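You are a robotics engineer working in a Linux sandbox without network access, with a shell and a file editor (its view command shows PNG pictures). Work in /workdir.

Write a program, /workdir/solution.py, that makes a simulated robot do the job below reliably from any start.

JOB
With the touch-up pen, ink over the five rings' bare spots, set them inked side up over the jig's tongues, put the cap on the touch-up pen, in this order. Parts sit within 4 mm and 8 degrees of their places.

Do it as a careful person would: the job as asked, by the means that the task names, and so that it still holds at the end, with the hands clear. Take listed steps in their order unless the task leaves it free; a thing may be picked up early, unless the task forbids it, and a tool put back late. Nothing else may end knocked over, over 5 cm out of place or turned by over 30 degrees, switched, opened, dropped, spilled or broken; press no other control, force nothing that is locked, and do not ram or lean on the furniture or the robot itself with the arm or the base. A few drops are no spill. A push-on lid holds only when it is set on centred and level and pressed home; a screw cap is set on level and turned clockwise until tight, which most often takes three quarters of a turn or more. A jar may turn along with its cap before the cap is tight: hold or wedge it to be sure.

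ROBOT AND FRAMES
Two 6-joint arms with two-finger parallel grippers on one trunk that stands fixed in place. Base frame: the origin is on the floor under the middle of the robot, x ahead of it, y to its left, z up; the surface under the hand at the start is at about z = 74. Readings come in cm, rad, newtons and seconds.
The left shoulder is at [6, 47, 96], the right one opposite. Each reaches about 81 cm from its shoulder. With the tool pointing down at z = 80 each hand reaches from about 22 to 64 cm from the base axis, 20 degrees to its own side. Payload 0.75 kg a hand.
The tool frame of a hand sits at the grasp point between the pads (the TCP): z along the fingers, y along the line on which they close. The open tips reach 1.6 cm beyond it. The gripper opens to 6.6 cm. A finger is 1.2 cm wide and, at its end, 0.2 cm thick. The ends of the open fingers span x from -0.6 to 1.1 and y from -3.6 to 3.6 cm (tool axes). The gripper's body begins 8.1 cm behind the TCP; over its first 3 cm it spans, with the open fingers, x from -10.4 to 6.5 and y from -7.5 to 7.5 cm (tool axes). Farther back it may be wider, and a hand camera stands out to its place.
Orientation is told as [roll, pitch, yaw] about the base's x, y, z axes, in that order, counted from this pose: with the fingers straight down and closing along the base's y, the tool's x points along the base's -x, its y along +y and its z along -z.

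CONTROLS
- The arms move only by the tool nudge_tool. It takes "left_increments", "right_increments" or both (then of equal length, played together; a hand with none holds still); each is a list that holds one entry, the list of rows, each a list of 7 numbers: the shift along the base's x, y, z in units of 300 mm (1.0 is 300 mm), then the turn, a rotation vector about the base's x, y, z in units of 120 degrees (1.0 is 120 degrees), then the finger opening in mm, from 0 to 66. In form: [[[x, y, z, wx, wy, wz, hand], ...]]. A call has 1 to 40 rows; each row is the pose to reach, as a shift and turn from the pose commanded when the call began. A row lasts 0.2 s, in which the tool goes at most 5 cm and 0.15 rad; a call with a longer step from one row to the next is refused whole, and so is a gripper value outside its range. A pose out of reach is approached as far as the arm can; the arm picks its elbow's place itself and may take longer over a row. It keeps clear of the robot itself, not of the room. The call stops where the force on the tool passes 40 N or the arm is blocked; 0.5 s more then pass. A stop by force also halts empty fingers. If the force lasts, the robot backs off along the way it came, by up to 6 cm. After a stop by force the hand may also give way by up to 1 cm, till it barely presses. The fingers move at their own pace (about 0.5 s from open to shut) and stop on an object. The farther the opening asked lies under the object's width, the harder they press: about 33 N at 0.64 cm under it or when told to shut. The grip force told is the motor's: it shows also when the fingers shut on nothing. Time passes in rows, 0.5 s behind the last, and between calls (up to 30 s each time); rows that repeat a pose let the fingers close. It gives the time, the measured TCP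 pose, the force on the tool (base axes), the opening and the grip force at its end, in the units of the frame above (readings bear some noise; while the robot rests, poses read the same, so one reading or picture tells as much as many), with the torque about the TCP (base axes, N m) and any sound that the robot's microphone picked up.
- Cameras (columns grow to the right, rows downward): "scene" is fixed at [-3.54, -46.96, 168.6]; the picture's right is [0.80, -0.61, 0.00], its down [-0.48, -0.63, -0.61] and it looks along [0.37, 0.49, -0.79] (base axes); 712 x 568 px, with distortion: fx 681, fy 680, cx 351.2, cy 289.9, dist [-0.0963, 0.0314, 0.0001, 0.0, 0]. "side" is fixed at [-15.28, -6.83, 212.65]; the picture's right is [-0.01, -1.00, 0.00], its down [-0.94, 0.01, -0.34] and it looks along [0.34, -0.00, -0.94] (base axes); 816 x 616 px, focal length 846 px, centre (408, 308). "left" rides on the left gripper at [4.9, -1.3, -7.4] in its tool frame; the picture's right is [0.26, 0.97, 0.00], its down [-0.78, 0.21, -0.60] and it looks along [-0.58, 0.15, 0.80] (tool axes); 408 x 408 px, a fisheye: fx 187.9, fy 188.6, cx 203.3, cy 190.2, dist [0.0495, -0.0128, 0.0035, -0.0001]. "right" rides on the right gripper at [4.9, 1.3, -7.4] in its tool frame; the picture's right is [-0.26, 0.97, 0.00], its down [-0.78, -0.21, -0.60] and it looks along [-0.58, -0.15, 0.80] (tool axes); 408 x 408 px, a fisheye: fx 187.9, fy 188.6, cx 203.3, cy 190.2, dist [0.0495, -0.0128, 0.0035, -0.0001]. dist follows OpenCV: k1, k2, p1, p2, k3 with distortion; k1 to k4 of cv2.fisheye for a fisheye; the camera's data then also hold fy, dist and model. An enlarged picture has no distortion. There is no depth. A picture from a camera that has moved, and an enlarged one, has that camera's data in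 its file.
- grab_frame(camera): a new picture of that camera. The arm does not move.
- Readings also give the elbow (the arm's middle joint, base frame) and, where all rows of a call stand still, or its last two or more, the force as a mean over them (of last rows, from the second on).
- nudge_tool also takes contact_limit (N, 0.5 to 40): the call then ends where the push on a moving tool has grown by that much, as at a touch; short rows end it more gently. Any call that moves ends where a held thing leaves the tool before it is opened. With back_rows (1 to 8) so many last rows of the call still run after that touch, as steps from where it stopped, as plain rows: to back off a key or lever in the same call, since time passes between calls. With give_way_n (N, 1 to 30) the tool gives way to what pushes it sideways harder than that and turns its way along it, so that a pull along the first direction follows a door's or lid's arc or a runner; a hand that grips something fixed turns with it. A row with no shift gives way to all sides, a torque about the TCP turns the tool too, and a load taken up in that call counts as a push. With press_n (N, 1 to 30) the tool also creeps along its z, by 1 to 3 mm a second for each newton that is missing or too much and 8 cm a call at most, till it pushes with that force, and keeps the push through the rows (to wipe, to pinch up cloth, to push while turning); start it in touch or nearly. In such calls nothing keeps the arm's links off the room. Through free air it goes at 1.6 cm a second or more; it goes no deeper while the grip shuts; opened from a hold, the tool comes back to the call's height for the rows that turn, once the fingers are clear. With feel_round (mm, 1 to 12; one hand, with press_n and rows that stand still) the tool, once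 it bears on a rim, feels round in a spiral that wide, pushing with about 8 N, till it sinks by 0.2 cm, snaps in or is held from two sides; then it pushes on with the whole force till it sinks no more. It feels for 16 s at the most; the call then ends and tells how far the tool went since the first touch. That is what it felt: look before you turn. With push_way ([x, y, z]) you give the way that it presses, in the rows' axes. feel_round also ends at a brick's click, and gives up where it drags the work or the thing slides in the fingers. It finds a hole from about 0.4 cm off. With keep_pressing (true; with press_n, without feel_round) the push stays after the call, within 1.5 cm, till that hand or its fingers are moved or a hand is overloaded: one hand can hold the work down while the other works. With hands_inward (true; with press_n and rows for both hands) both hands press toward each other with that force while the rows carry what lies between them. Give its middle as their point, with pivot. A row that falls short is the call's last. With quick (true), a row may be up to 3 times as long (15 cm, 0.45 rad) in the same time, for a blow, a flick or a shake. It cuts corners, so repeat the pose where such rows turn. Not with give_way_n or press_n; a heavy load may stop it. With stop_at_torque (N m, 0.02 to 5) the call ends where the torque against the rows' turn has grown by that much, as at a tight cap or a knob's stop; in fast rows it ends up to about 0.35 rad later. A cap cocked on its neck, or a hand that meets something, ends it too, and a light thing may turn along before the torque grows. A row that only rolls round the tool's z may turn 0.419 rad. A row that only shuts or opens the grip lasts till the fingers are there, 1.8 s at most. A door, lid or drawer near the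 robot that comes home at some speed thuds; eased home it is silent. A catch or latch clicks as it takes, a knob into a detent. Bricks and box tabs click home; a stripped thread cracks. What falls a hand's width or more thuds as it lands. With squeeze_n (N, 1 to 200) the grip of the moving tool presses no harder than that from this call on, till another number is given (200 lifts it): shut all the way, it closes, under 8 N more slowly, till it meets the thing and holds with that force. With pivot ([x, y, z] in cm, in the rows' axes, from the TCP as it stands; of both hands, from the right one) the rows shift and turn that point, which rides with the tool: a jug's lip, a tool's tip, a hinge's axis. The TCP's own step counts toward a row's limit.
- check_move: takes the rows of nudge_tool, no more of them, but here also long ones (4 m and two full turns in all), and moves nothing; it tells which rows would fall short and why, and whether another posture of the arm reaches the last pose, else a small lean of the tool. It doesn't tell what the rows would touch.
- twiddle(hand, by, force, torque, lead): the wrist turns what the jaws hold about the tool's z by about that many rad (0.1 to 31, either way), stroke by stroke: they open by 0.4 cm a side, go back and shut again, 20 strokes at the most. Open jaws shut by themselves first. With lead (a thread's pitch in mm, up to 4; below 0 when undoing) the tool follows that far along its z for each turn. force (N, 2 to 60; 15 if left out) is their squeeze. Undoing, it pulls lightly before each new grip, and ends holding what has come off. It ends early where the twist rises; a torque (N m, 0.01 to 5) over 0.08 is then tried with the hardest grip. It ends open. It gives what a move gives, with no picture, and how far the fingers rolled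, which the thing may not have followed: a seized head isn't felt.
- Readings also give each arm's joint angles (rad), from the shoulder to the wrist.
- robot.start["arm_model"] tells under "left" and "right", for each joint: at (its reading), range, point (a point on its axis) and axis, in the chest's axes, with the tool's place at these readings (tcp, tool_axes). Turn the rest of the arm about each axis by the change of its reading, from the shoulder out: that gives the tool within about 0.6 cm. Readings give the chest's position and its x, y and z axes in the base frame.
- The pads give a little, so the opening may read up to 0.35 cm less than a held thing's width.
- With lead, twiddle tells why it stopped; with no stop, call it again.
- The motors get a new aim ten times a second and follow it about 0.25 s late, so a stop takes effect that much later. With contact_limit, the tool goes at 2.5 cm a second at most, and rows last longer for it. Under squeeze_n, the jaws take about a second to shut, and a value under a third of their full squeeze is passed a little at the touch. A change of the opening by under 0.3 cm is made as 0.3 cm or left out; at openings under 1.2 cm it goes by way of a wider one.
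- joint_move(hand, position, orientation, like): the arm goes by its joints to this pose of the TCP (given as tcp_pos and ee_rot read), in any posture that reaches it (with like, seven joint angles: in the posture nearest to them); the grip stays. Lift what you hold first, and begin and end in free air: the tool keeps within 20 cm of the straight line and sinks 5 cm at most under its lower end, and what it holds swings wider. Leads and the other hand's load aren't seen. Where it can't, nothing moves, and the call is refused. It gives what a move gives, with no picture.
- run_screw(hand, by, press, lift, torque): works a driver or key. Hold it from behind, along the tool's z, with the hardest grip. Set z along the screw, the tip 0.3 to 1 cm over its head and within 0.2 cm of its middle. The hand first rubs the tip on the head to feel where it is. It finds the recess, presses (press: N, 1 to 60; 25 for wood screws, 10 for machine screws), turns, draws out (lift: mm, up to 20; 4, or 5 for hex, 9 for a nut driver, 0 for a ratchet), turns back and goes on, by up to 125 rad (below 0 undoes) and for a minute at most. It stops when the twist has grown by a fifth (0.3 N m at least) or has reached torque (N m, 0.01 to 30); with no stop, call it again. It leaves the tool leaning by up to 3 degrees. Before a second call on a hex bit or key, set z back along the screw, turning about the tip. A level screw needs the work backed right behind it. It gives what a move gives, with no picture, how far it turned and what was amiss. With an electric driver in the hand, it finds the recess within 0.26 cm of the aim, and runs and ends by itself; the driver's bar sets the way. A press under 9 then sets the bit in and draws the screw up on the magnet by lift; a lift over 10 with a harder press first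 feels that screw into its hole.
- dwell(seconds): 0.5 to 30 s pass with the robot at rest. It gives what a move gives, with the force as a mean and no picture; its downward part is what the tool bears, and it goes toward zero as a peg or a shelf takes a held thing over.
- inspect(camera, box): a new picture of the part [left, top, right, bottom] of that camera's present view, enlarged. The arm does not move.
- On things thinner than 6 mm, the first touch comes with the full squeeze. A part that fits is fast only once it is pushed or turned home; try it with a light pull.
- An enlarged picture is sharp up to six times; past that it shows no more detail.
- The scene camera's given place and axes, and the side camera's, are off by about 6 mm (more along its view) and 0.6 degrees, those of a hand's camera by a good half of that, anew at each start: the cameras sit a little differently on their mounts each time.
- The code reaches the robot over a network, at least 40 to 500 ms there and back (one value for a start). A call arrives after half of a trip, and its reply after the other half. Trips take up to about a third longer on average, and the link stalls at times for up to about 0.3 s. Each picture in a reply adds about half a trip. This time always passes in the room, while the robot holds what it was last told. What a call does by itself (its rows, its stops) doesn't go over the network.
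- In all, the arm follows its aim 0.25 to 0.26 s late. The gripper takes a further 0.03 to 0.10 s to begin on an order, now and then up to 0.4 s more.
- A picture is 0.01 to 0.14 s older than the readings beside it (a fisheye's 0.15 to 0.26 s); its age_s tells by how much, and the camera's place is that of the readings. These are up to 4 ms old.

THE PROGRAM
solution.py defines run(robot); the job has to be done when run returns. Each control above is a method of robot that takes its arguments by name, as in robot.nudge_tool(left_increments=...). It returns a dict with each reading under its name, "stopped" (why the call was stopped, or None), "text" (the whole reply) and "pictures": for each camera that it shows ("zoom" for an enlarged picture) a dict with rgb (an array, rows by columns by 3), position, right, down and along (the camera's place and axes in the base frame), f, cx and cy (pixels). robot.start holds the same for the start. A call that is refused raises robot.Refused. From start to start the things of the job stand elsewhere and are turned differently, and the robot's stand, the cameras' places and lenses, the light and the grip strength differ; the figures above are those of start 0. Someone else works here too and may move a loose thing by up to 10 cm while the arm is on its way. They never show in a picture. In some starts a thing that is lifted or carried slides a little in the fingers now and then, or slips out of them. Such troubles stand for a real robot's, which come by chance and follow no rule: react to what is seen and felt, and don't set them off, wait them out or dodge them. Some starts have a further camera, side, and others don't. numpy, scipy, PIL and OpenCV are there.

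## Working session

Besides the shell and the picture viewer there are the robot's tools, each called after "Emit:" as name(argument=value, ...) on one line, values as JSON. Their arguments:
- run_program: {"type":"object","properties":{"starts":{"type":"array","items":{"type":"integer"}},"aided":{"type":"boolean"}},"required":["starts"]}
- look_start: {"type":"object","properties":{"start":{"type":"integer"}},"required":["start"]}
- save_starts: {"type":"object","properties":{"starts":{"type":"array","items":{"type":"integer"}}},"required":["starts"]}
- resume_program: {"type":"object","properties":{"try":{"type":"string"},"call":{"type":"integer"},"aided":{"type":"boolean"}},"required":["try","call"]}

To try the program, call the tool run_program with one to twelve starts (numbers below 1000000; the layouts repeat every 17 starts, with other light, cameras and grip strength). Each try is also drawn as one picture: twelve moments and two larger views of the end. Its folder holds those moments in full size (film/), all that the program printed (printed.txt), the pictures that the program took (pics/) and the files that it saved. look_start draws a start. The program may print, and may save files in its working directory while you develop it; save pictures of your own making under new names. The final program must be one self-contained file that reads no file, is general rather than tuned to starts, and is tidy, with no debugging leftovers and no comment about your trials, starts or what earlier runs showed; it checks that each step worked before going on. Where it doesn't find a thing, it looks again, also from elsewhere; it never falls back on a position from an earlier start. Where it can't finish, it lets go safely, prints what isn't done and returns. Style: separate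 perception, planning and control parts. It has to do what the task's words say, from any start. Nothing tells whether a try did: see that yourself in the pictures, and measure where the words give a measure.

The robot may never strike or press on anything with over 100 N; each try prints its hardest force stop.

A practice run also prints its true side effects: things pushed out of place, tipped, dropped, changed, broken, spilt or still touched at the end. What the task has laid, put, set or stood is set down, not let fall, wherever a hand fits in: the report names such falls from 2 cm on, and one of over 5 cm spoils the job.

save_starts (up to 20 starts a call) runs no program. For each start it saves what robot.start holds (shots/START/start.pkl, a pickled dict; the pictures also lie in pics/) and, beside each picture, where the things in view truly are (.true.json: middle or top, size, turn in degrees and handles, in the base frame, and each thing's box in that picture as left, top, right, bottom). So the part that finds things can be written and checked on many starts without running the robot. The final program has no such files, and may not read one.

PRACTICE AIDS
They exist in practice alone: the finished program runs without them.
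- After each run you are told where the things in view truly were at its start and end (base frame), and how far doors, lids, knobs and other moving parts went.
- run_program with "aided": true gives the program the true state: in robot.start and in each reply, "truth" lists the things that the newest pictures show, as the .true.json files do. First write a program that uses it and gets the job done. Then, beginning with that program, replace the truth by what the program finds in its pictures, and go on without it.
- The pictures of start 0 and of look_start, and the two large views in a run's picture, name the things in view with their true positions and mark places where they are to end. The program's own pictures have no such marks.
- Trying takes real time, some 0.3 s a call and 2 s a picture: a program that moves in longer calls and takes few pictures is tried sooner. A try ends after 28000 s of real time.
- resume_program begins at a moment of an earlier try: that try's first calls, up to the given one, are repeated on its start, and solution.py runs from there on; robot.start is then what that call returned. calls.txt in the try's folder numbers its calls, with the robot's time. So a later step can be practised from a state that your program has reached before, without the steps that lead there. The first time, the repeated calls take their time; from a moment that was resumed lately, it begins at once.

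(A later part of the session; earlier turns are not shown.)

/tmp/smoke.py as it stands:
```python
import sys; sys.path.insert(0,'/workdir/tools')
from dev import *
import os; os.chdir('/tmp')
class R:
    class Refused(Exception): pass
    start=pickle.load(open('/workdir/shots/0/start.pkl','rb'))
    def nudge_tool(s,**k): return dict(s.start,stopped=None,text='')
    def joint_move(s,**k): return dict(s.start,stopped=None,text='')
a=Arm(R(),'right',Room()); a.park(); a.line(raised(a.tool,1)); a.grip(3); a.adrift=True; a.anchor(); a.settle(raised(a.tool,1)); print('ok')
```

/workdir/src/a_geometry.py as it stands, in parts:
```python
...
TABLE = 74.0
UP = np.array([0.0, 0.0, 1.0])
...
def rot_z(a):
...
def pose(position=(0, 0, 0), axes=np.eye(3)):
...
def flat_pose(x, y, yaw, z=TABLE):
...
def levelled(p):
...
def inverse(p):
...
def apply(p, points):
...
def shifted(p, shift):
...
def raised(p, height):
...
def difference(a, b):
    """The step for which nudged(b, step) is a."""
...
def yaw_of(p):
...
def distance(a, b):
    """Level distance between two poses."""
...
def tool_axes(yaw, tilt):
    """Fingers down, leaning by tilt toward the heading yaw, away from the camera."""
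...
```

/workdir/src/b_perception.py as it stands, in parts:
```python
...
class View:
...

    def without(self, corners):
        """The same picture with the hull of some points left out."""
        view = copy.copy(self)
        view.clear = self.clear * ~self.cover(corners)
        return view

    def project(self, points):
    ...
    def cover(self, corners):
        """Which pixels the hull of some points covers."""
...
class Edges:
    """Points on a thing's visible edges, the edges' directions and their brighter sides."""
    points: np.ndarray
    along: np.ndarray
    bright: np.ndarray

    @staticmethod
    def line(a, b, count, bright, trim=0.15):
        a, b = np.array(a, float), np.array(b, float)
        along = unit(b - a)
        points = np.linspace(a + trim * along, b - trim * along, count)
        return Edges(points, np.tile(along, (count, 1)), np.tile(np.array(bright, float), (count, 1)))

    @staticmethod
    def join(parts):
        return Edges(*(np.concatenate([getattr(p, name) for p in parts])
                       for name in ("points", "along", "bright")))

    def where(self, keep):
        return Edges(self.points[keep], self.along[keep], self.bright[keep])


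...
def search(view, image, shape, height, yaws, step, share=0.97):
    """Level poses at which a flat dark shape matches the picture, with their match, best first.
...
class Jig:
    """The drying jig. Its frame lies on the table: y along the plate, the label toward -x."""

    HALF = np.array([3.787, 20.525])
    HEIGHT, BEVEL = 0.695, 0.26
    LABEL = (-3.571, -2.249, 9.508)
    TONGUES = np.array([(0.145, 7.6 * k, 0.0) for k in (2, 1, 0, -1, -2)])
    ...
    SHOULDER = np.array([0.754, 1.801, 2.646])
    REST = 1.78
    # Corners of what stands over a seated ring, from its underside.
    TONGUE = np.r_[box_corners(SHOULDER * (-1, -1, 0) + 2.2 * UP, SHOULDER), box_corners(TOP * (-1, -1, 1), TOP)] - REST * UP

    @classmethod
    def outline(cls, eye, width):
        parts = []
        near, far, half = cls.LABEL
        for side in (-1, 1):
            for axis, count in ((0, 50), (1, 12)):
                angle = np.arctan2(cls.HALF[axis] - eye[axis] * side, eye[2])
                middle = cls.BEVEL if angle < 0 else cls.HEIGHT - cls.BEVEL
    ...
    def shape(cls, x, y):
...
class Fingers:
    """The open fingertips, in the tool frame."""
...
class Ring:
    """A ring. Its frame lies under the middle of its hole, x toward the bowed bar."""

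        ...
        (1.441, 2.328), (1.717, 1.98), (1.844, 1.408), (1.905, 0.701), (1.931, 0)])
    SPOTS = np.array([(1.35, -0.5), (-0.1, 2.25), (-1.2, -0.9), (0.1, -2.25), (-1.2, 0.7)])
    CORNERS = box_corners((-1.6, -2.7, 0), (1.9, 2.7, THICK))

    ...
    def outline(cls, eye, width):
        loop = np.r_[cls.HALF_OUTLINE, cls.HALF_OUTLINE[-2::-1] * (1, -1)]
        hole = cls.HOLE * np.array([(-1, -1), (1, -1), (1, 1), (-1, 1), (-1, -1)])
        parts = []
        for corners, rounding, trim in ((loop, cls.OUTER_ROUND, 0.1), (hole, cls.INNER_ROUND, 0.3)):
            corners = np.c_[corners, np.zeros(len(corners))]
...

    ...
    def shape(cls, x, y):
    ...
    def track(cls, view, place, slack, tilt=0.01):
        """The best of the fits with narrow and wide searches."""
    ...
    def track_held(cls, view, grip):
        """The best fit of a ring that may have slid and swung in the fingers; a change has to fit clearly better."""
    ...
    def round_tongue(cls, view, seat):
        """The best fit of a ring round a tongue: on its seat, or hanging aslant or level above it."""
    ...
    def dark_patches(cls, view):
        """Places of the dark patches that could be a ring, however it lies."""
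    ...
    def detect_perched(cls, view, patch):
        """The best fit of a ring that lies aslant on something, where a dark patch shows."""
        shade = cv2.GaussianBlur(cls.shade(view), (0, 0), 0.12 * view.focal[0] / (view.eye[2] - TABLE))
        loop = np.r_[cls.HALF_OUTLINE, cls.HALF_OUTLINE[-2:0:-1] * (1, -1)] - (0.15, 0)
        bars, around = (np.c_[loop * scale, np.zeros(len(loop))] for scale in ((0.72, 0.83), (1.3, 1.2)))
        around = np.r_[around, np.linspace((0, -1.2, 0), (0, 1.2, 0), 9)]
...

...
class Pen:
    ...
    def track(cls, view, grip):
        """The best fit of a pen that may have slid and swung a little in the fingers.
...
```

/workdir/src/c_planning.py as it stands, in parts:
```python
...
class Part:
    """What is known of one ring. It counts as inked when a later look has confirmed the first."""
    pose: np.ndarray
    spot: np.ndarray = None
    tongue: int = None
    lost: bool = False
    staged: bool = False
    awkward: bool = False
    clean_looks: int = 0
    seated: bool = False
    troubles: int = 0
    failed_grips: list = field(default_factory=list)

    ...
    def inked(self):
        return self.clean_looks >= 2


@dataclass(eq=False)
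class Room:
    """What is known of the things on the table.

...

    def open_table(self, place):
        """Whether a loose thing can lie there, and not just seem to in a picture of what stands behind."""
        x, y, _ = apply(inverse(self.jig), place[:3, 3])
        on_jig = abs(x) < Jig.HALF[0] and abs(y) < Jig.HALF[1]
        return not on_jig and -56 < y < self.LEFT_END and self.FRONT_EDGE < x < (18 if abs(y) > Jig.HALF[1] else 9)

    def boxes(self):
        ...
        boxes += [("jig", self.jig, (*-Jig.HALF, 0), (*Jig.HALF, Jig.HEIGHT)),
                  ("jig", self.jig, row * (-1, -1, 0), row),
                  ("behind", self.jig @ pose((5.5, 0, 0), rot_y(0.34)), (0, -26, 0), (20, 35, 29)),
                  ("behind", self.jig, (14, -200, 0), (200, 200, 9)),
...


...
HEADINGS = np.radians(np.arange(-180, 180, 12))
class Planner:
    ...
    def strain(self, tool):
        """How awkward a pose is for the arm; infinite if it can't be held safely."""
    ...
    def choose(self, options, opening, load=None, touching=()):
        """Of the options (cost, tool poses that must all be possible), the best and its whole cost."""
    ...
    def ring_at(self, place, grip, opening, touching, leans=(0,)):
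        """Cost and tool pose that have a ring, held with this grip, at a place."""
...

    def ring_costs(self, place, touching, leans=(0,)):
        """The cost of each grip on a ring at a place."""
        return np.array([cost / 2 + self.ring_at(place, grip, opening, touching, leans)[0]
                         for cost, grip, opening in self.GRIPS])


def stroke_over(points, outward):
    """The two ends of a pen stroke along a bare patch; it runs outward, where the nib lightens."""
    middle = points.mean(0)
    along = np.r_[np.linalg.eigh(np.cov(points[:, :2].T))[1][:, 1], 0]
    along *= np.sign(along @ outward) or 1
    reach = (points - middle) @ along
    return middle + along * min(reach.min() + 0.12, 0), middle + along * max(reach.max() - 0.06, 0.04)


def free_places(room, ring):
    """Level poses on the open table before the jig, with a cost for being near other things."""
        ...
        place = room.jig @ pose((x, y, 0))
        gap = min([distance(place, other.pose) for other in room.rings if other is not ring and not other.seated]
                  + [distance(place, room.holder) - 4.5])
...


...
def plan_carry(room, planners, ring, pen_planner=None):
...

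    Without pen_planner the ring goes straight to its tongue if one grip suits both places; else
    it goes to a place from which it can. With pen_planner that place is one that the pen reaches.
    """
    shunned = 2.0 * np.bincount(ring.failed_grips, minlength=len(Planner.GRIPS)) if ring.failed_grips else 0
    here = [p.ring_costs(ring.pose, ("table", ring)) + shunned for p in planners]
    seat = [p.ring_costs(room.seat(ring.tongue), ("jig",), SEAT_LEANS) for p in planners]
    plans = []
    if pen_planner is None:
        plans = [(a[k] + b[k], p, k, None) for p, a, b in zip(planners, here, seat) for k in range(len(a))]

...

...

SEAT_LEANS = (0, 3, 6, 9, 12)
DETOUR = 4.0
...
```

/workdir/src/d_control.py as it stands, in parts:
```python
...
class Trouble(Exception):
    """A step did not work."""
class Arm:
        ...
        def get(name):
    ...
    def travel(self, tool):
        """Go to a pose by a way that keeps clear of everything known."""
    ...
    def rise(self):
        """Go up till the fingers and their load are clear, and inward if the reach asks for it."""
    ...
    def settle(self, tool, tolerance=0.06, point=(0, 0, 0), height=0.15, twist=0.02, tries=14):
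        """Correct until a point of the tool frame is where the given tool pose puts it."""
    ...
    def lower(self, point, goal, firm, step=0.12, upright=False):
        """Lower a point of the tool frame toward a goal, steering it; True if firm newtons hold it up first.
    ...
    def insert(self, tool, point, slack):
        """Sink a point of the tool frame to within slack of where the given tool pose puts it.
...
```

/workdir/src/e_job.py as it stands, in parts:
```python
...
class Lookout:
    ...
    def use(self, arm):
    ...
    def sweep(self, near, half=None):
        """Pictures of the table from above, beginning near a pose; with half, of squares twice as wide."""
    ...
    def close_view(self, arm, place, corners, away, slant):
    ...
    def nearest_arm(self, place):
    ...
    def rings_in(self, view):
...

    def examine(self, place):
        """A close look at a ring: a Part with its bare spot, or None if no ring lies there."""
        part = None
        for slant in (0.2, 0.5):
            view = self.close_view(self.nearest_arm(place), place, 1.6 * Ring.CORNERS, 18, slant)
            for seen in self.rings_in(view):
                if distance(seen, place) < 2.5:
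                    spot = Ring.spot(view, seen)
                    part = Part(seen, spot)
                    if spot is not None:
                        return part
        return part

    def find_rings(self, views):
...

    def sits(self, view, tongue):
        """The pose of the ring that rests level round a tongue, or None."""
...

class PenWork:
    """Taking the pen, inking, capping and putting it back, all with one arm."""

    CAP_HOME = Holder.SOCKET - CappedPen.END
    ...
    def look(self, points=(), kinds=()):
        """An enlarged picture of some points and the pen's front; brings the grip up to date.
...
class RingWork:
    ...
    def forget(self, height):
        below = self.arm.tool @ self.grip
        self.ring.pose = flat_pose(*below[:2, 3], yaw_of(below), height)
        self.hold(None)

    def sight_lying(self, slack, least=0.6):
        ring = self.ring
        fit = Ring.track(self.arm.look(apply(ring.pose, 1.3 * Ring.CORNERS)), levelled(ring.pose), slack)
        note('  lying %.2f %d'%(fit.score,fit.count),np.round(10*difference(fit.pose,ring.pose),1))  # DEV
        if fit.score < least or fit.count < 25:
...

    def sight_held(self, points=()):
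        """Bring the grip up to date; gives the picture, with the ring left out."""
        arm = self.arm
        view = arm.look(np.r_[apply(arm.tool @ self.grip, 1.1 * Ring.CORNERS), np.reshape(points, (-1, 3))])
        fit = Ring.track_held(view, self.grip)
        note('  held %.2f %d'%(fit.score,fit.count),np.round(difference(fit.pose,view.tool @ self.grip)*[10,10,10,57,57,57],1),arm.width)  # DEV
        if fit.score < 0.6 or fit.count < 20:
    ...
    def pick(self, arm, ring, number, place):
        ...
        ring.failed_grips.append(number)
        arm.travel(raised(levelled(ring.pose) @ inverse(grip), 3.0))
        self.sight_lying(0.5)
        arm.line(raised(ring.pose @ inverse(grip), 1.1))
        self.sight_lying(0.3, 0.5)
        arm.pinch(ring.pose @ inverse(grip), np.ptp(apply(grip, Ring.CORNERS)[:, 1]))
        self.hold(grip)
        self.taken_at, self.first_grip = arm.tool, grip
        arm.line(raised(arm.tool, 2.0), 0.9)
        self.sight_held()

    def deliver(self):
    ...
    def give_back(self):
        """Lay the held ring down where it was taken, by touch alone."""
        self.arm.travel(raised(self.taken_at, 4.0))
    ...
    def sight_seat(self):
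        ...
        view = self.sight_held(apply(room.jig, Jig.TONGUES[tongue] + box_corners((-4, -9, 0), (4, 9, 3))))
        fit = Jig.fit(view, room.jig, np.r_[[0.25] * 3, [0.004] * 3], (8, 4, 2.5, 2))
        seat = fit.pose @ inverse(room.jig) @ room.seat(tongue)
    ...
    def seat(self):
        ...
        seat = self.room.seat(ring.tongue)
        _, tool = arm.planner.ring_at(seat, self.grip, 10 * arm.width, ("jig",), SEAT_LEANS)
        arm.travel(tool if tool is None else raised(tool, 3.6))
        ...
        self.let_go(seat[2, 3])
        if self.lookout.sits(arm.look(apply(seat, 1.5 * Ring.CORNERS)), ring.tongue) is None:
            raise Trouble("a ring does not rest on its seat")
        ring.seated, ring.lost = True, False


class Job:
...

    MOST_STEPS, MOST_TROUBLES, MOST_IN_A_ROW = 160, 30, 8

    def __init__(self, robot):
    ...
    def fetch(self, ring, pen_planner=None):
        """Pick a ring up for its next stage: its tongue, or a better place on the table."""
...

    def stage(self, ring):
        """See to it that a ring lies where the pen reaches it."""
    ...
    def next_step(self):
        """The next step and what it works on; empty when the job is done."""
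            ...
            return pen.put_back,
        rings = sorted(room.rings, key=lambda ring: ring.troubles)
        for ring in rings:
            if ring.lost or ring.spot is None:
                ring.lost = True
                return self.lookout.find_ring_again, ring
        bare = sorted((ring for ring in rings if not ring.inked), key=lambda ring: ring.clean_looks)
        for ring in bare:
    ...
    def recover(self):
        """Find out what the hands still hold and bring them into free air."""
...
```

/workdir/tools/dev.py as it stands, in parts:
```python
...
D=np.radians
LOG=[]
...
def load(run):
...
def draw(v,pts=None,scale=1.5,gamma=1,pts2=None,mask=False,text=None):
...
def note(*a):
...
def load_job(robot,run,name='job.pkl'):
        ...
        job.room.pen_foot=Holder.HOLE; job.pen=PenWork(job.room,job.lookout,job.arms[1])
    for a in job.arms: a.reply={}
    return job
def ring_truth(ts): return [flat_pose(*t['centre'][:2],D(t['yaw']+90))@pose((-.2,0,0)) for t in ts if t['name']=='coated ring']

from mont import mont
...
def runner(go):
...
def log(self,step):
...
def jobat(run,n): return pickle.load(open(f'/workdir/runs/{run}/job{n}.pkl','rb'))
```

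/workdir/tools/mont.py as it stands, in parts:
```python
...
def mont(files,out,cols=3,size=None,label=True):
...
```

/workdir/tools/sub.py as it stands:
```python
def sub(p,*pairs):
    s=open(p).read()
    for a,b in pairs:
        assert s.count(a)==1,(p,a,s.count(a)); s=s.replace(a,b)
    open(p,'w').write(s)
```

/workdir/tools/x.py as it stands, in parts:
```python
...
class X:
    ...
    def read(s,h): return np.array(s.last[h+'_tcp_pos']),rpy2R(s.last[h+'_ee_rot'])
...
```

```bash
cd /workdir && grep -n -A4 "^def levelled\|^def distance\|^def flat_pose\|^def raised\|^def in_work_area\|^WORK_AREA\|^TABLE" src/a_geometry.py | head -50; cat > /tmp/e5.py <<'E'
import sys; sys.path.insert(0,'tools')
from sub import sub
sub('src/b_perception.py',
('''    REST = 1.78
''','''    POSTS = np.array([1.4, 1.8, 1.78])
    REST = POSTS[2]
'''),
('''    SPOTS = np.array''','''    OUTLINE = np.r_[HALF_OUTLINE, HALF_OUTLINE[-2::-1] * (1, -1)]
    SPOTS = np.array'''),
('''        loop = np.r_[cls.HALF_OUTLINE, cls.HALF_OUTLINE[-2::-1] * (1, -1)]
        hole = ''','''        hole = '''),
('((loop, cls.OUTER_ROUND, 0.1)','((cls.OUTLINE, cls.OUTER_ROUND, 0.1)'),
('''        loop = np.r_[cls.HALF_OUTLINE, cls.HALF_OUTLINE[-2:0:-1] * (1, -1)] - (0.15, 0)
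''','''        loop = cls.OUTLINE[1:] - (0.15, 0)
'''),
('''        loop = np.r_[cls.HALF_OUTLINE, cls.HALF_OUTLINE[-2::-1] * (1, -1)]
        body = cv2.fillPoly(np.zeros(x.shape, np.uint8), [np.int32((loop - ''','''        body = cv2.fillPoly(np.zeros(x.shape, np.uint8), [np.int32((cls.OUTLINE - '''),
('''    def without(self, corners):
        """The same picture with the hull of some points left out."""
        view = copy.copy(self)
        view.clear = self.clear * ~self.cover(corners)
        return view
''','''    def without(self, *hulls):
        """The same picture with the hulls of some sets of points left out."""
        view = copy.copy(self)
        for corners in hulls:
            view.clear = view.clear * ~self.cover(corners)
        return view
'''),
('''    @staticmethod
    def shade(view):''','''    @classmethod
    def highest(cls, place):
        """The height of a ring's highest corner."""
        return apply(place, cls.CORNERS)[:, 2].max()

    @staticmethod
    def shade(view):'''))
sub('src/c_planning.py',
('''    """What is known of one ring. It counts as inked when a later look has confirmed the first."""
''','''    """What is known of one ring. It counts as inked or seated when a later look has confirmed the first.

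    A perched ring lies neither on the table nor on its seat; an awkward one is out of the pen's reach.
    """
'''),
('''    lost: bool = False
''','''    lost: bool = False
    perched: bool = False
'''),
('''    seated: bool = False
    troubles: int = 0
''','''    seated_looks: int = 0
    tamps: int = 0
    troubles: int = 0
'''),
('''        return self.clean_looks >= 2
''','''        return self.clean_looks >= 2

    @property
    def seated(self):
        return self.seated_looks >= 2
'''),
('''    def open_table(self, place):
        """Whether a loose thing can lie there, and not just seem to in a picture of what stands behind."""
        x, y, _ = apply(inverse(self.jig), place[:3, 3])
        on_jig = abs(x) < Jig.HALF[0] and abs(y) < Jig.HALF[1]
        return not on_jig and -56 < y < self.LEFT_END and self.FRONT_EDGE < x < (18 if abs(y) > Jig.HALF[1] else 9)
''','''    def tongues_in(self, ring):
        """The hull of the tongue, if any, that stands in the hole of a ring with this pose."""
        seats = map(self.seat, range(len(Jig.TONGUES)))
        return [apply(seat, Jig.TONGUE) for seat in seats if distance(seat, ring) < 1]

    def on_jig(self, place):
        return (np.abs(apply(inverse(self.jig), place[:3, 3])[:2]) < Jig.HALF).all()

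    def open_table(self, place):
        """Whether a loose thing can lie there, and not just seem to in a picture of what stands behind."""
        x, y, _ = apply(inverse(self.jig), place[:3, 3])
        depth = 18 if abs(y) > Jig.HALF[1] else 9
        return not self.on_jig(place) and -56 < y < self.LEFT_END and self.FRONT_EDGE < x < depth
'''),
('''                  ("jig", self.jig, row * (-1, -1, 0), row),
''','''                  ("row", self.jig, row * (-1, -1, 0), row),
                  *[("tongue", self.jig, foot - size * (1, 1, 0), foot + size)
                    for foot in Jig.TONGUES for size in (Jig.POSTS, np.maximum(Jig.SHOULDER, Jig.TOP))],
'''),
('''    def ring_costs(self, place, touching, leans=(0,)):
        """The cost of each grip on a ring at a place."""
        return np.array([cost / 2 + self.ring_at(place, grip, opening, touching, leans)[0]
                         for cost, grip, opening in self.GRIPS])
''','''    def ring_costs(self, place, touching, leans=(0,)):
        """The cost of each grip on a ring at a place; the fingers should close along a level line."""
        return np.array([cost / 2 + ((place @ inverse(grip))[2, 1] / 0.3)**2
                         + self.ring_at(place, grip, opening, touching, leans)[0] for cost, grip, opening in self.GRIPS])

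    def tips_on(self, point):
        """Cost and tool pose that have the shut fingertips on a point beside a tongue."""
        options = []
        for yaw, tilt in itertools.product(HEADINGS, np.radians([0, 15, 30, 45])):
            tool = pose(point, tool_axes(yaw, tilt)) @ pose(-Fingers.TIPS)
            options.append(((tilt / 0.5)**2, [tool, raised(tool, 4.0)]))
        cost, tools = self.choose(options, 0.0, None, ("row", *self.room.rings))
        return cost, tools and tools[0]
'''),
('''def free_places(room, ring):''','''def tamping_point(ring):
    """The highest point along a ring's top that keeps clear of the ink, in its frame."""
    points = np.c_[Ring.OUTLINE * (0.87, 0.92), np.full(len(Ring.OUTLINE), Ring.THICK)]
    points = points[np.linalg.norm(points - ring.spot, axis=1) > 0.9]
    return points[apply(ring.pose, points)[:, 2].argmax()]


def free_places(room, ring):'''),
('other is not ring and not other.seated]','other is not ring and not other.seated_looks]'),
('''    Without pen_planner the ring goes straight to its tongue if one grip suits both places; else
    it goes to a place from which it can. With pen_planner that place is one that the pen reaches.
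''','''    Without pen_planner a ring on the table goes straight to its tongue if one grip suits both places;
    else it goes to a place from which it can. With pen_planner that place is one that the pen reaches.
'''),
('''    here = [p.ring_costs(ring.pose, ("table", ring)) + shunned for p in planners]
    seat = [p.ring_costs(room.seat(ring.tongue), ("jig",), SEAT_LEANS) for p in planners]
    plans = []
    if pen_planner is None:
''','''    lying = (raised(ring.pose, 0.35), ("row", ring)) if ring.perched else (ring.pose, ("table", ring))
    here = [p.ring_costs(*lying) + shunned for p in planners]
    seat = [p.ring_costs(room.seat(ring.tongue), JIG_PARTS, SEAT_LEANS) for p in planners]
    plans = []
    if pen_planner is None and not ring.perched:
'''),
('''SEAT_LEANS = (0''','''JIG_PARTS = ("jig", "row", "tongue")
SEAT_LEANS = (0'''))
sub('src/e_job.py',
('''    def examine(self, place):
        """A close look at a ring: a Part with its bare spot, or None if no ring lies there."""
        part = None
        for slant in (0.2, 0.5):
            view = self.close_view(self.nearest_arm(place), place, 1.6 * Ring.CORNERS, 18, slant)
            for seen in self.rings_in(view):
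                if distance(seen, place) < 2.5:
                    spot = Ring.spot(view, seen)
                    part = Part(seen, spot)
                    if spot is not None:
                        return part
        return part
''','''    def perched_in(self, view, near):
        """The poses of rings near a place that lie on something other than the table."""
        fits = [Ring.detect_perched(view.without(*self.room.tongues_in(patch)), patch)
                for patch in Ring.dark_patches(view) if distance(patch, near) < 2.5]
        note('  perched',[(round(f.score,2),round(Ring.highest(f.pose)-TABLE,2),round(np.degrees(np.arccos(f.pose[2,2])))) for f in fits])  # DEV
        return [fit.pose for fit in fits if fit.score > 0.7 and fit.count > 50 and 0.95 < Ring.highest(fit.pose) - TABLE < 7]

    def examine(self, place, others=None):
        """A close look at a ring: a Part with its bare spot, or None if no ring lies there.

        Given the hulls of the other rings, it also reckons with one that is perched.
        """
        part = None
        for slant in (0.2, 0.5):
            view = self.close_view(self.nearest_arm(place), place, 1.7 * Ring.CORNERS, 18, slant)
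            perched = [] if others is None else self.perched_in(view.without(*others), place)
            for seen in perched or self.rings_in(view):
                if distance(seen, place) < 2.5:
                    part = Part(seen, Ring.spot(view, seen), perched=bool(perched))
                    if part.spot is not None:
                        return part
        return part
'''),
(open('src/e_job.py').read().split('    def sits(self')[1].split('\n\nclass PenWork')[0].join(['    def sits(self','']),
'''    def judge_seat(self, ring, view):
        """Note from a picture whether a ring rests on its seat, hangs on its tongue or is not there."""
        seat = self.room.seat(ring.tongue)
        fit = Ring.round_tongue(view, seat)
        miss = difference(fit.pose, seat)
        note('  sits %.2f %d'%(fit.score,fit.count),np.round(miss*[10,10,10,57,57,57],1))  # DEV
        ring.lost = fit.score < 0.8 or fit.count < 30 or np.linalg.norm(miss[:2]) > 0.6
        rests = not ring.lost and np.linalg.norm(miss[3:5]) < 0.06 and Ring.highest(fit.pose) < Ring.highest(seat) + 0.4
        ring.seated_looks, ring.perched = rests * (ring.seated_looks + 1), not ring.lost and not rests
        if not ring.lost:
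            ring.pose = seat if rests else fit.pose

    def check_seat(self, ring):
        seat = self.room.seat(ring.tongue)
        self.judge_seat(ring, self.close_view(self.nearest_arm(seat), seat, 1.6 * Ring.CORNERS, 16, 0.3))

    def find_ring_again(self, ring):
        """Search from a ring's last place outward for a ring that is not accounted for."""
        room, tried = self.room, []
        if distance(ring.pose, room.seat(ring.tongue)) < 4:
            self.check_seat(ring)
        others = [other.pose for other in room.rings if other is not ring and not other.lost]
        hulls = [apply(other, Ring.CORNERS) for other in others]
        for view in self.sweep(ring.pose) if ring.lost else ():
            patches = [patch for patch in Ring.dark_patches(view.without(*hulls)) if room.open_table(patch) or room.on_jig(patch)]
            for place in sorted(self.rings_in(view) + patches, key=lambda p: distance(p, ring.pose)):
                if all(distance(place, p) > 2 for p in others + tried) and distance(place, room.holder) > 5:
                    tried.append(place)
                    part = self.examine(place, hulls)
                    if part and (part.spot is not None or ring.spot is not None):
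                        return ring.found_as(part)
        if ring.lost:
            raise Trouble("a ring was not found again")
'''),
('''        fit = Ring.track(self.arm.look(apply(ring.pose, 1.3 * Ring.CORNERS)), levelled(ring.pose), slack)
''','''        view = self.arm.look(apply(ring.pose, 1.3 * Ring.CORNERS)).without(*self.room.tongues_in(ring.pose))
        fit = Ring.track(view, ring.pose, slack, 0.05) if ring.perched else Ring.track(view, levelled(ring.pose), slack)
'''),
('''        fit = Ring.track_held(view, self.grip)
''','''        fit = Ring.track_held(view.without(*self.room.tongues_in(arm.tool @ self.grip) * low), self.grip)
'''),
('''    def sight_held(self, points=()):
        """Bring the grip up to date; gives the picture, with the ring left out."""
''','''    def sight_held(self, points=(), low=False):
        """Bring the grip up to date; gives the picture, with the ring left out. A low ring may be round a tongue."""
'''),
('''        self.ring.pose = flat_pose(*below[:2, 3], yaw_of(below), height)
''','''        self.ring.pose, self.ring.perched = flat_pose(*below[:2, 3], yaw_of(below), height), False
'''),
('''        arm.travel(raised(levelled(ring.pose) @ inverse(grip), 3.0))
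        self.sight_lying(0.5)
        arm.line(raised(ring.pose @ inverse(grip), 1.1))
''','''        arm.travel(ring.pose @ pose(3.0 * UP) @ inverse(grip))
        self.sight_lying(0.5)
        arm.line(ring.pose @ pose(1.1 * UP) @ inverse(grip))
'''),
('''        self.taken_at, self.first_grip = arm.tool, grip
''','''        self.taken_at, self.first_grip = place @ inverse(grip) if ring.perched else arm.tool, grip
'''),
('''"""Lay the held ring down where it was taken, by touch alone."""''','''"""Lay the held ring down by touch alone: where it was taken, unless it was perched."""'''),
('np.r_[[0.25] * 3, [0.004] * 3], (8, 4, 2.5, 2))','(0.2, 0.2, 0.1, 0.004, 0.004, 0.004), (8, 4, 2.5, 2))'),
('10 * arm.width, ("jig",), SEAT_LEANS)','10 * arm.width, JIG_PARTS, SEAT_LEANS)'),
('''        self.sight_held()
        miss = ''','''        self.sight_held(low=True)
        miss = '''),
('''        if self.lookout.sits(arm.look(apply(seat, 1.5 * Ring.CORNERS)), ring.tongue) is None:
            raise Trouble("a ring does not rest on its seat")
        ring.seated, ring.lost = True, False
''','''        self.sight_seated(ring)

    def sight_seated(self, ring):
        self.lookout.judge_seat(ring, self.arm.look(apply(self.room.seat(ring.tongue), 1.5 * Ring.CORNERS)))
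        if not ring.seated_looks:
            raise Trouble("a ring does not rest on its seat")

    def tamp(self, ring):
        """Press a ring that hangs on its tongue down with the shut fingertips."""
        ring.tamps += 1
        point = tamping_point(ring)
        goal = apply(self.room.seat(ring.tongue), point)
        _, tool, arm = min(((*arm.planner.tips_on(goal + 0.2 * UP), arm) for arm in self.lookout.arms), key=lambda e: e[0])
        self.arm, arm.opening = self.lookout.use(arm), 44.0
        arm.travel(tool if tool is None else raised(tool, 4.0))
        self.lookout.judge_seat(ring, arm.look(apply(ring.pose, 1.5 * Ring.CORNERS)))
        if ring.perched:
            top = apply(ring.pose, point)
            arm.grip(0)
            arm.settle(shifted(tool, top + 1.2 * UP - apply(tool, Fingers.TIPS)), 0.1, Fingers.TIPS, 0.3, 0.1)
            arm.lower(Fingers.TIPS, np.r_[top[:2], goal[2] + 0.1], 5.0, 0.15)
            ring.lost = True
            arm.line(raised(arm.tool, 4.0), 0.9)
            arm.grip(44)
            self.sight_seated(ring)
'''),
('''    MOST_STEPS, MOST_TROUBLES, MOST_IN_A_ROW = 160, 30, 8
''','''    MOST_STEPS, MOST_TROUBLES, MOST_IN_A_ROW, MOST_WITH_A_RING = 200, 45, 12, 10
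'''),
('''    def stage(self, ring):''','''    def take_down(self, ring):
        """Get a perched ring onto its seat if it hangs just over it, and else onto the table."""
        if ring.inked and ring.tamps < 3 and distance(ring.pose, self.room.seat(ring.tongue)) < 0.6:
            self.hands.tamp(ring)
        else:
            self.fetch(ring, None if ring.inked else self.pen.arm.planner)

    def stage(self, ring):'''),
('''        rings = sorted(room.rings, key=lambda ring: ring.troubles)
''','''        rings = sorted((ring for ring in room.rings if ring.troubles < self.MOST_WITH_A_RING), key=lambda ring: ring.troubles)
'''),
('''        bare = sorted(''','''        for ring in rings:
            if ring.perched:
                return (self.take_down, ring) if pen.grip is None else (pen.put_back,)
        bare = sorted('''),
('''        for ring in rings:
            if not ring.seated:
                return (self.fetch, ring) if pen.grip is None else (pen.put_back,)
''','''        for ring in sorted(rings, key=lambda ring: ring.seated_looks):
            if not ring.seated:
                work = self.lookout.check_seat if ring.seated_looks else self.fetch
                return (work, ring) if pen.grip is None else (pen.put_back,)
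'''))
sub('src/c_planning.py',('''        return self.seated_looks >= 2
''','''        return self.seated_looks >= 2

    def found_as(self, part):
        """Take over what a new look shows; bare metal where the spot was has to be inked again."""
        self.pose, self.perched, self.failed_grips = part.pose, part.perched, []
        self.lost, self.staged, self.seated_looks = False, False, 0
        if part.spot is not None and (self.spot is None or np.linalg.norm(part.spot - self.spot) < 0.5):
            self.spot, self.clean_looks = part.spot, 0
'''))
sub('tools/dev.py',("    for a in job.arms: a.reply={}\n","""    for a in job.arms: a.reply={}
    for r in job.room.rings:
        if r.__dict__.pop('seated',False): r.seated_looks=1
"""))
E
python /tmp/e5.py; python /tmp/smoke.py | tail -3
```

```text
21:TABLE = 74.0
22-UP = np.array([0.0, 0.0, 1.0])
23-JOINTS = [0, 1, 3, 4, 5, 6]
24-LEVERS = np.array([60, 60, 45, 28, 28, 26])
25-HANDS = ("left", "right")
26:WORK_AREA = np.array([(17.0, -56.0), (76.0, 62.0)])
27-
28-
29-def unit(v):
30-    return v / (np.linalg.norm(v, axis=-1, keepdims=True) + 1e-12)
--
61:def flat_pose(x, y, yaw, z=TABLE):
62-    return pose((x, y, z), rot_z(yaw))
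63-
64-
65:def levelled(p):
66-    return flat_pose(*p[:2, 3], yaw_of(p), p[2, 3])
67-
68-
69-def inverse(p):
--
81:def raised(p, height):
82-    return shifted(p, height * UP)
83-
84-
85-def nudged(p, step):
--
99:def distance(a, b):
100-    """Level distance between two poses."""
101-    return np.linalg.norm(a[:2, 3] - b[:2, 3])
102-
103-
--
108:def in_work_area(point):
109-    return bool(np.all((point[:2] > WORK_AREA[0]) & (point[:2] < WORK_AREA[1])))
110-
111-
112-def tool_axes(yaw, tilt):
ok
```

```bash
cd /workdir && python - <<'E'
import sys; sys.path.insert(0,'tools')
from sub import sub
sub('src/e_job.py',('''        rests = not ring.lost and np.linalg.norm(miss[3:5]) < 0.06 and Ring.highest(fit.pose) < Ring.highest(seat) + 0.4
''','''        level = np.linalg.norm(miss[3:5]) < 0.06 and Ring.highest(fit.pose) < Ring.highest(seat) + 0.4
        rests = ring.inked and level and not ring.lost
'''))
E
cat > tools/exp.py <<'E'
from dev import *
def mend(job):
    for _ in range(10):
        try:
            if job.hands.grip is None and not any(r.lost or r.perched for r in job.room.rings): return True
            step=job.next_step(); job.log(step); step[0](*step[1:])
        except Trouble as e:
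            note('TROUBLE',e,[f.name for f in traceback.extract_tb(e.__traceback__)][1:]); job.recover()
def go(robot):
    run_=open('/workdir/tools/run.txt').read().strip()
    job=load_job(robot,run_,'survey.pkl')
    room,hands,lookout=job.room,job.hands,job.lookout
    rng=np.random.default_rng(int(run_[-1])+10)
    for r in room.rings: r.clean_looks=2
    for k in range(12):
        ring=room.rings[k%5]
        if ring.seated_looks or ring.lost or ring.perched: continue
        try:
            job.fetch(ring)
            arm=hands.arm
            near=k>=5
            for _ in range(20):
                if near: P=room.seat(ring.tongue)@pose((rng.uniform(-.3,.3),rng.choice([-1,1])*rng.uniform(.25,.5),1.9),rot_z(rng.uniform(-.1,.1)))
                else: P=room.seat(ring.tongue)@pose((rng.uniform(-2.5,1.),rng.uniform(-3.5,3.5),rng.uniform(2.5,4)),rot_z(rng.uniform(-.6,.6)))
                if arm.planner.strain(P@inverse(hands.grip))<10: break
            arm.travel(raised(P,2)@inverse(hands.grip)); arm.line(P@inverse(hands.grip))
            hands.forget(TABLE); arm.grip(66,6); arm.rise(); ring.lost=True
            arm.look(); t=min([t for t in arm.last_truth if t['name']=='coated ring'],key=lambda t:np.linalg.norm(t['centre'][:2]-P[:2,3]))
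            note('DROP',k,apply(inverse(room.jig),t['centre']),t.get('tilt'),len(LOG))
        except Trouble as e:
            note('TROUBLE',e); job.recover()
        note('MENDED',mend(job))
run=runner(go)
E
cat tools/run.txt
```

```text
048_start5
```

Emit:
resume_program(try="048_start5", call=63, aided=true)

```text
start 5: the program ran to its end; ended at 768 s after 365 calls; force stops 0; side effects: none; picture: runs/054_start5/film.png
truly, at the start (base frame, cm): touch-up pen middle [34.0, -22.4, 81.7], turned -74.0 degrees; drying jig middle [48.4, 14.0, 75.5], turned -90.0 degrees; coated ring middle [35.8, 33.3, 74.2], turned 127.0 degrees; coated ring middle [28.6, 17.0, 74.2], turned 176.0 degrees; coated ring middle [33.2, -8.5, 74.2], turned -12.0 degrees; coated ring middle [30.0, 6.5, 74.2], turned 142.0 degrees; coated ring middle [55.3, -13.9, 74.2], turned -147.0 degrees; pen holder middle [33.2, -19.2, 77.3], turned -74.0 degrees; pen cap middle [32.4, -16.4, 76.5], turned -74.0 degrees; ring bundle middle [44.6, -54.0, 76.1], turned -75.0 degrees; lot basket middle [74.6, -28.0, 77.5], turned -86.0 degrees; drying leaflet middle [73.5, 10.0, 87.3], turned -100.0 degrees
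truly, at the end (base frame, cm): touch-up pen middle [34.0, -22.4, 81.7], turned -74.0 degrees; drying jig middle [48.4, 14.0, 75.5], turned -90.0 degrees; coated ring middle [48.6, 29.2, 76.0], turned -90.0 degrees; coated ring middle [48.7, 25.0, 76.2], turned -51.0 degrees; coated ring middle [51.9, 9.3, 74.8], turned 162.0 degrees; coated ring middle [47.7, 8.6, 76.5], turned -88.0 degrees; coated ring middle [47.3, 1.3, 76.1], turned -134.0 degrees; drying leaflet middle [73.5, 10.0, 87.3], turned -100.0 degrees; pen cap middle [32.4, -16.4, 76.5], turned -74.0 degrees; pen holder middle [33.2, -19.2, 77.3], turned -74.0 degrees; ring bundle middle [44.6, -54.0, 76.1], turned -75.0 degrees; tray left inner wall middle [42.6, -66.7, 74.1], turned to 0.0 degrees (shut 90.0, open 0.0); tray left front ear middle [33.5, -72.2, 74.1], turned to 0.0 degrees (shut 90.0, open 0.0); tray left wall top middle [42.6, -69.5, 74.1], turned to 0.0 degrees (shut 90.0, open 0.0); tray left outer wall middle [42.6, -72.3, 74.1], turned to 0.0 degrees (shut 90.0, open 0.0); lot basket middle [74.6, -28.0, 77.5], turned -86.0 degrees
truly, parts that move: tray left inner wall turns from 90 (shut) to 0 (open) degrees: 0 at the start, 0 to 0 on the way, 0 at the end; tray left front ear turns from 90 (shut) to 0 (open) degrees: 0 at the start, 0 to 0 on the way, 0 at the end; tray left wall top turns from 90 (shut) to 0 (open) degrees: 0 at the start, 0 to 0 on the way, 0 at the end; tray left outer wall turns from 90 (shut) to 0 (open) degrees: 0 at the start, 0 to 0 on the way, 0 at the end; tray left back ear turns from 90 (shut) to 0 (open) degrees: 0 at the start, 0 to 0 on the way, 0 at the end; tray front wall turns from 90 (shut) to 0 (open) degrees: 0 at the start, 0 to 0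 on the way, 0 at the end
```

```bash
cd /workdir && grep -E 'DROP|TROUBLE|MENDED|STEP|perched|sits|FORCE' runs/054_start5/notes.txt | cut -c1-170
```

```text
DROP 0 [ -1.32 -11.88   2.1 ] 47 4
STEP find_ring_again 4 t 185.1 look 4 call 26
  sits 0.27 21 [ -0.   -0.6  -0.3 -16.7  -0.4  -2.8]
  perched []
  perched []
  perched []
  perched []
  perched []
  perched []
TROUBLE a ring was not found again ['find_ring_again']
STEP find_ring_again 4 t 288.6 look 29 call 79
  sits 0.27 21 [ -0.4  -0.7   6.6 -16.   -3.2   1.6]
  perched [(1.0, np.float64(3.36), 47)]
STEP take_down 4 t 303.7 look 32 call 86
TROUBLE a ring is out of reach ['take_down', 'fetch']
STEP find_ring_again 4 t 303.7 look 32 call 86
  sits 0.24 19 [ 0.1  0.6  8.8 -1.8 -3.6  1.9]
  perched [(1.0, np.float64(3.34), 47)]
STEP take_down 4 t 313.7 look 35 call 92
TROUBLE a ring is out of reach ['take_down', 'fetch']
STEP find_ring_again 4 t 313.7 look 35 call 92
  sits 0.26 20 [ -0.2  -0.7   7.2 -15.8  -2.3   1.1]
  perched [(1.0, np.float64(3.4), 47)]
STEP take_down 4 t 323.7 look 38 call 98
TROUBLE a ring is out of reach ['take_down', 'fetch']
STEP find_ring_again 4 t 323.7 look 38 call 98
  sits 0.26 20 [ -1.    0.8   6.2   3.8 -19.8  -0.1]
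  perched [(1.0, np.float64(3.4), 47)]
STEP take_down 4 t 333.4 look 41 call 104
TROUBLE a ring is out of reach ['take_down', 'fetch']
STEP find_ring_again 4 t 333.4 look 41 call 104
  sits 0.22 17 [  1.    0.6   5.7 -10.3  -1.3  -1.3]
  perched [(1.0, np.float64(3.34), 47)]
MENDED None
DROP 1 [ 3.16 -3.82  0.8 ] 180 48
STEP find_ring_again 2 t 374.6 look 48 call 134
  sits 0.31 24 [ 0.  -0.9 -0.6  0.4  2.1  0.5]
  perched [(0.99, np.float64(0.97), 0)]
  perched [(1.0, np.float64(0.92), 0)]
STEP take_down 4 t 395.1 look 52 call 144
TROUBLE a ring is out of reach ['take_down', 'fetch']
STEP find_ring_again 4 t 395.1 look 52 call 144
  sits 0.24 19 [ 0.5  1.1  8.8 -1.6 -3.2 -0.1]
  perched [(1.0, np.float64(3.45), 47)]
STEP take_down 4 t 405.4 look 55 call 150
TROUBLE a ring is out of reach ['take_down', 'fetch']
STEP find_ring_again 4 t 405.4 look 55 call 150
  sits 0.22 17 [ -0.5  -0.8   6.4 -16.    0.2   2.6]
  perched [(1.0, np.float64(3.4), 47)]
STEP take_down 4 t 415.2 look 58 call 156
TROUBLE a ring is out of reach ['take_down', 'fetch']
STEP find_ring_again 4 t 415.2 look 58 call 156
  sits 0.23 17 [-0.8 -0.  -2.5  5.7  2.8  1. ]
  perched [(1.0, np.float64(3.36), 47)]
STEP take_down 4 t 424.9 look 61 call 162
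TROUBLE a ring is out of reach ['take_down', 'fetch']
STEP find_ring_again 4 t 424.9 look 61 call 162
  sits 0.26 20 [  0.4  -0.1   5.6   1.6 -19.    1.2]
  perched [(1.0, np.float64(3.42), 47)]
STEP take_down 4 t 434.6 look 64 call 168
TROUBLE a ring is out of reach ['take_down', 'fetch']
MENDED None
DROP 2 [-1.03 -4.58  2.5 ] 44 68
STEP find_ring_again 4 t 461.7 look 68 call 188
  sits 0.25 19 [-1.5 -1.  -3.3  1.4  4.4  0.3]
  perched [(1.0, np.float64(3.34), 47)]
STEP find_ring_again 3 t 475.4 look 71 call 196
  sits 0.26 20 [ 0.3  1.3 -2.1  1.   4.3  2.1]
  perched [(0.98, np.float64(4.55), 44)]
STEP take_down 4 t 485.2 look 74 call 202
TROUBLE a ring is out of reach ['take_down', 'fetch']
STEP find_ring_again 4 t 485.2 look 74 call 202
  sits 0.24 19 [  1.5   0.    4.6  -0.  -13.7   0.7]
  perched [(1.0, np.float64(3.45), 47)]
STEP take_down 4 t 494.7 look 77 call 208
TROUBLE a ring is out of reach ['take_down', 'fetch']
STEP find_ring_again 4 t 494.7 look 77 call 208
  sits 0.24 19 [  0.    0.9   7.3   2.  -20.    0.6]
  perched [(1.0, np.float64(3.38), 47)]
STEP take_down 4 t 504.6 look 80 call 214
TROUBLE a ring is out of reach ['take_down', 'fetch']
STEP find_ring_again 4 t 504.6 look 80 call 214
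  sits 0.23 18 [-1.6 -0.4 -2.1  3.3  2.4  0.9]
  perched [(1.0, np.float64(3.37), 47)]
STEP take_down 4 t 514.4 look 83 call 220
TROUBLE a ring is out of reach ['take_down', 'fetch']
STEP find_ring_again 4 t 514.4 look 83 call 220
  sits 0.23 18 [-0.5  0.7  8.  -1.1 -3.4  0.1]
  perched [(1.0, np.float64(3.37), 47)]
MENDED None
DROP 3 [-0.27 11.83  2.2 ] 32 90
STEP find_ring_again 1 t 556.8 look 90 call 248
  sits 0.27 21 [-0.3  0.7 -0.3  0.2  0.3  0.3]
  perched [(0.93, np.float64(3.99), 33)]
STEP take_down 4 t 571.5 look 93 call 255
TROUBLE a ring is out of reach ['take_down', 'fetch']
STEP find_ring_again 4 t 571.5 look 93 call 255
  sits 0.24 19 [ 0.1  1.   8.5 -3.3 -3.3  0.6]
  perched [(1.0, np.float64(3.26), 47)]
STEP take_down 4 t 582.6 look 96 call 261
TROUBLE a ring is out of reach ['take_down', 'fetch']
STEP find_ring_again 4 t 582.6 look 96 call 261
  sits 0.24 19 [  0.4   0.2   5.5   1.4 -17.   -1.4]
  perched [(1.0, np.float64(3.46), 47)]
STEP take_down 4 t 592.6 look 99 call 267
TROUBLE a ring is out of reach ['take_down', 'fetch']
STEP find_ring_again 4 t 592.6 look 99 call 267
  sits 0.22 17 [  0.6   0.2   5.2   1.5 -16.7  -0.9]
  perched [(1.0, np.float64(3.42), 47)]
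STEP take_down 4 t 603.1 look 102 call 273
TROUBLE a ring is out of reach ['take_down', 'fetch']
STEP find_ring_again 4 t 603.1 look 102 call 273
  sits 0.23 18 [-2.1 -1.1 -2.6  3.7  6.8 -1. ]
  perched [(1.0, np.float64(3.4), 47)]
STEP take_down 4 t 613.4 look 105 call 279
TROUBLE a ring is out of reach ['take_down', 'fetch']
MENDED None
TROUBLE a ring is not where it was
STEP find_ring_again 4 t 623.0 look 106 call 282
  sits 0.21 16 [ -0.4   0.2   5.7   2.2 -18.6  -1.4]
  perched [(0.99, np.float64(3.47), 47)]
STEP find_ring_again 0 t 634.2 look 109 call 288
  perched [(1.0, np.float64(0.4), 0)]
STEP take_down 4 t 644.6 look 111 call 292
TROUBLE a ring is out of reach ['take_down', 'fetch']
STEP find_ring_again 4 t 644.6 look 111 call 292
  sits 0.24 19 [  0.8   0.3   5.4   0.2 -17.4  -2.5]
  perched [(1.0, np.float64(3.32), 47)]
STEP take_down 4 t 656.2 look 114 call 298
TROUBLE a ring is out of reach ['take_down', 'fetch']
STEP find_ring_again 4 t 656.2 look 114 call 298
  sits 0.21 16 [ -0.3  -0.1   6.7 -14.7  -4.1   0.6]
  perched [(1.0, np.float64(3.44), 47)]
STEP take_down 4 t 666.3 look 117 call 304
TROUBLE a ring is out of reach ['take_down', 'fetch']
STEP find_ring_again 4 t 666.3 look 117 call 304
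  sits 0.27 21 [-0.3  0.8  8.1 -1.5 -3.9  0.7]
  perched [(1.0, np.float64(3.39), 47)]
STEP take_down 4 t 676.6 look 120 call 310
TROUBLE a ring is out of reach ['take_down', 'fetch']
STEP find_ring_again 4 t 676.6 look 120 call 310
  sits 0.24 19 [ -0.2  -0.    6.5   1.3 -18.6  -0.1]
  perched [(1.0, np.float64(3.51), 47)]
MENDED None
DROP 9 [-0.43 16.03  2.  ] 0 127
STEP find_ring_again 0 t 718.9 look 127 call 338
  sits 0.91 71 [ 0.6  0.1 -0.6 -0.   1.   0.2]
STEP take_down 4 t 725.5 look 128 call 341
TROUBLE a ring is out of reach ['take_down', 'fetch']
STEP find_ring_again 4 t 725.5 look 128 call 341
  sits 0.24 19 [  0.2  -0.1   5.2   1.9 -18.1  -1.5]
  perched [(1.0, np.float64(3.45), 47)]
STEP take_down 4 t 736.7 look 131 call 347
TROUBLE a ring is out of reach ['take_down', 'fetch']
STEP find_ring_again 4 t 736.7 look 131 call 347
  sits 0.26 20 [ -0.2   0.1   6.3 -16.1  -2.7  -0.9]
  perched [(1.0, np.float64(3.43), 47)]
STEP take_down 4 t 747.1 look 134 call 353
TROUBLE a ring is out of reach ['take_down', 'fetch']
STEP find_ring_again 4 t 747.1 look 134 call 353
  sits 0.22 17 [  0.1  -0.8   6.2   1.2 -16.9  -0.4]
  perched [(1.0, np.float64(3.39), 47)]
STEP take_down 4 t 757.4 look 137 call 359
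TROUBLE a ring is out of reach ['take_down', 'fetch']
STEP find_ring_again 4 t 757.4 look 137 call 359
  sits 0.26 20 [ 0.1  0.8  8.3 -2.8 -0.7 -1.3]
  perched [(1.0, np.float64(3.34), 47)]
STEP take_down 4 t 767.6 look 140 call 365
TROUBLE a ring is out of reach ['take_down', 'fetch']
MENDED None
```

```bash
cd /workdir && cat > /tmp/d3.py <<'E'
import sys,glob,re; sys.path.insert(0,'tools')
from dev import *
L=load('054_start5')['log']; job=jobat('054_start5',26); room=job.room
ims=[]
ring=[r for r in room.rings if r.lost][0]; print(ring.pose[:3,3])
hulls=[apply(r.pose,Ring.CORNERS) for r in room.rings if r is not ring]
for k in range(4,14):
    e=L[k]; v=e['view']; w=v.without(*hulls)
    F=search(w,Ring.shade(w),Ring.shape,TABLE+1.2,D(np.arange(0,180,15)),.2,.7)
    print(k,e['tag'][-30:],[(round(float(m),2),*np.round(apply(inverse(room.jig),p[:3,3])[:2]).tolist()) for m,p in F[:6]])
    ims.append(draw(v,[p[:3,3]+1.2*UP for m,p in F],scale=300/v.rgb.shape[0],gamma=.8))
mont(ims,'/tmp/m.png',5)
E
python /tmp/d3.py
```

```text
[48.86  0.5  74.  ]
4 ng_again/check_seat/close_view []
5 mend/find_ring_again/sweep [(0.48, -1.0, -13.0)]
6 _ring_again/examine/close_view []
7 _ring_again/examine/close_view []
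8 mend/find_ring_again/sweep [(0.64, -1.0, -13.0)]
9 mend/find_ring_again/sweep []
10 mend/find_ring_again/sweep []
11 mend/find_ring_again/sweep [(0.46, 0.0, -15.0)]
12 _ring_again/examine/close_view []
13 _ring_again/examine/close_view []
```

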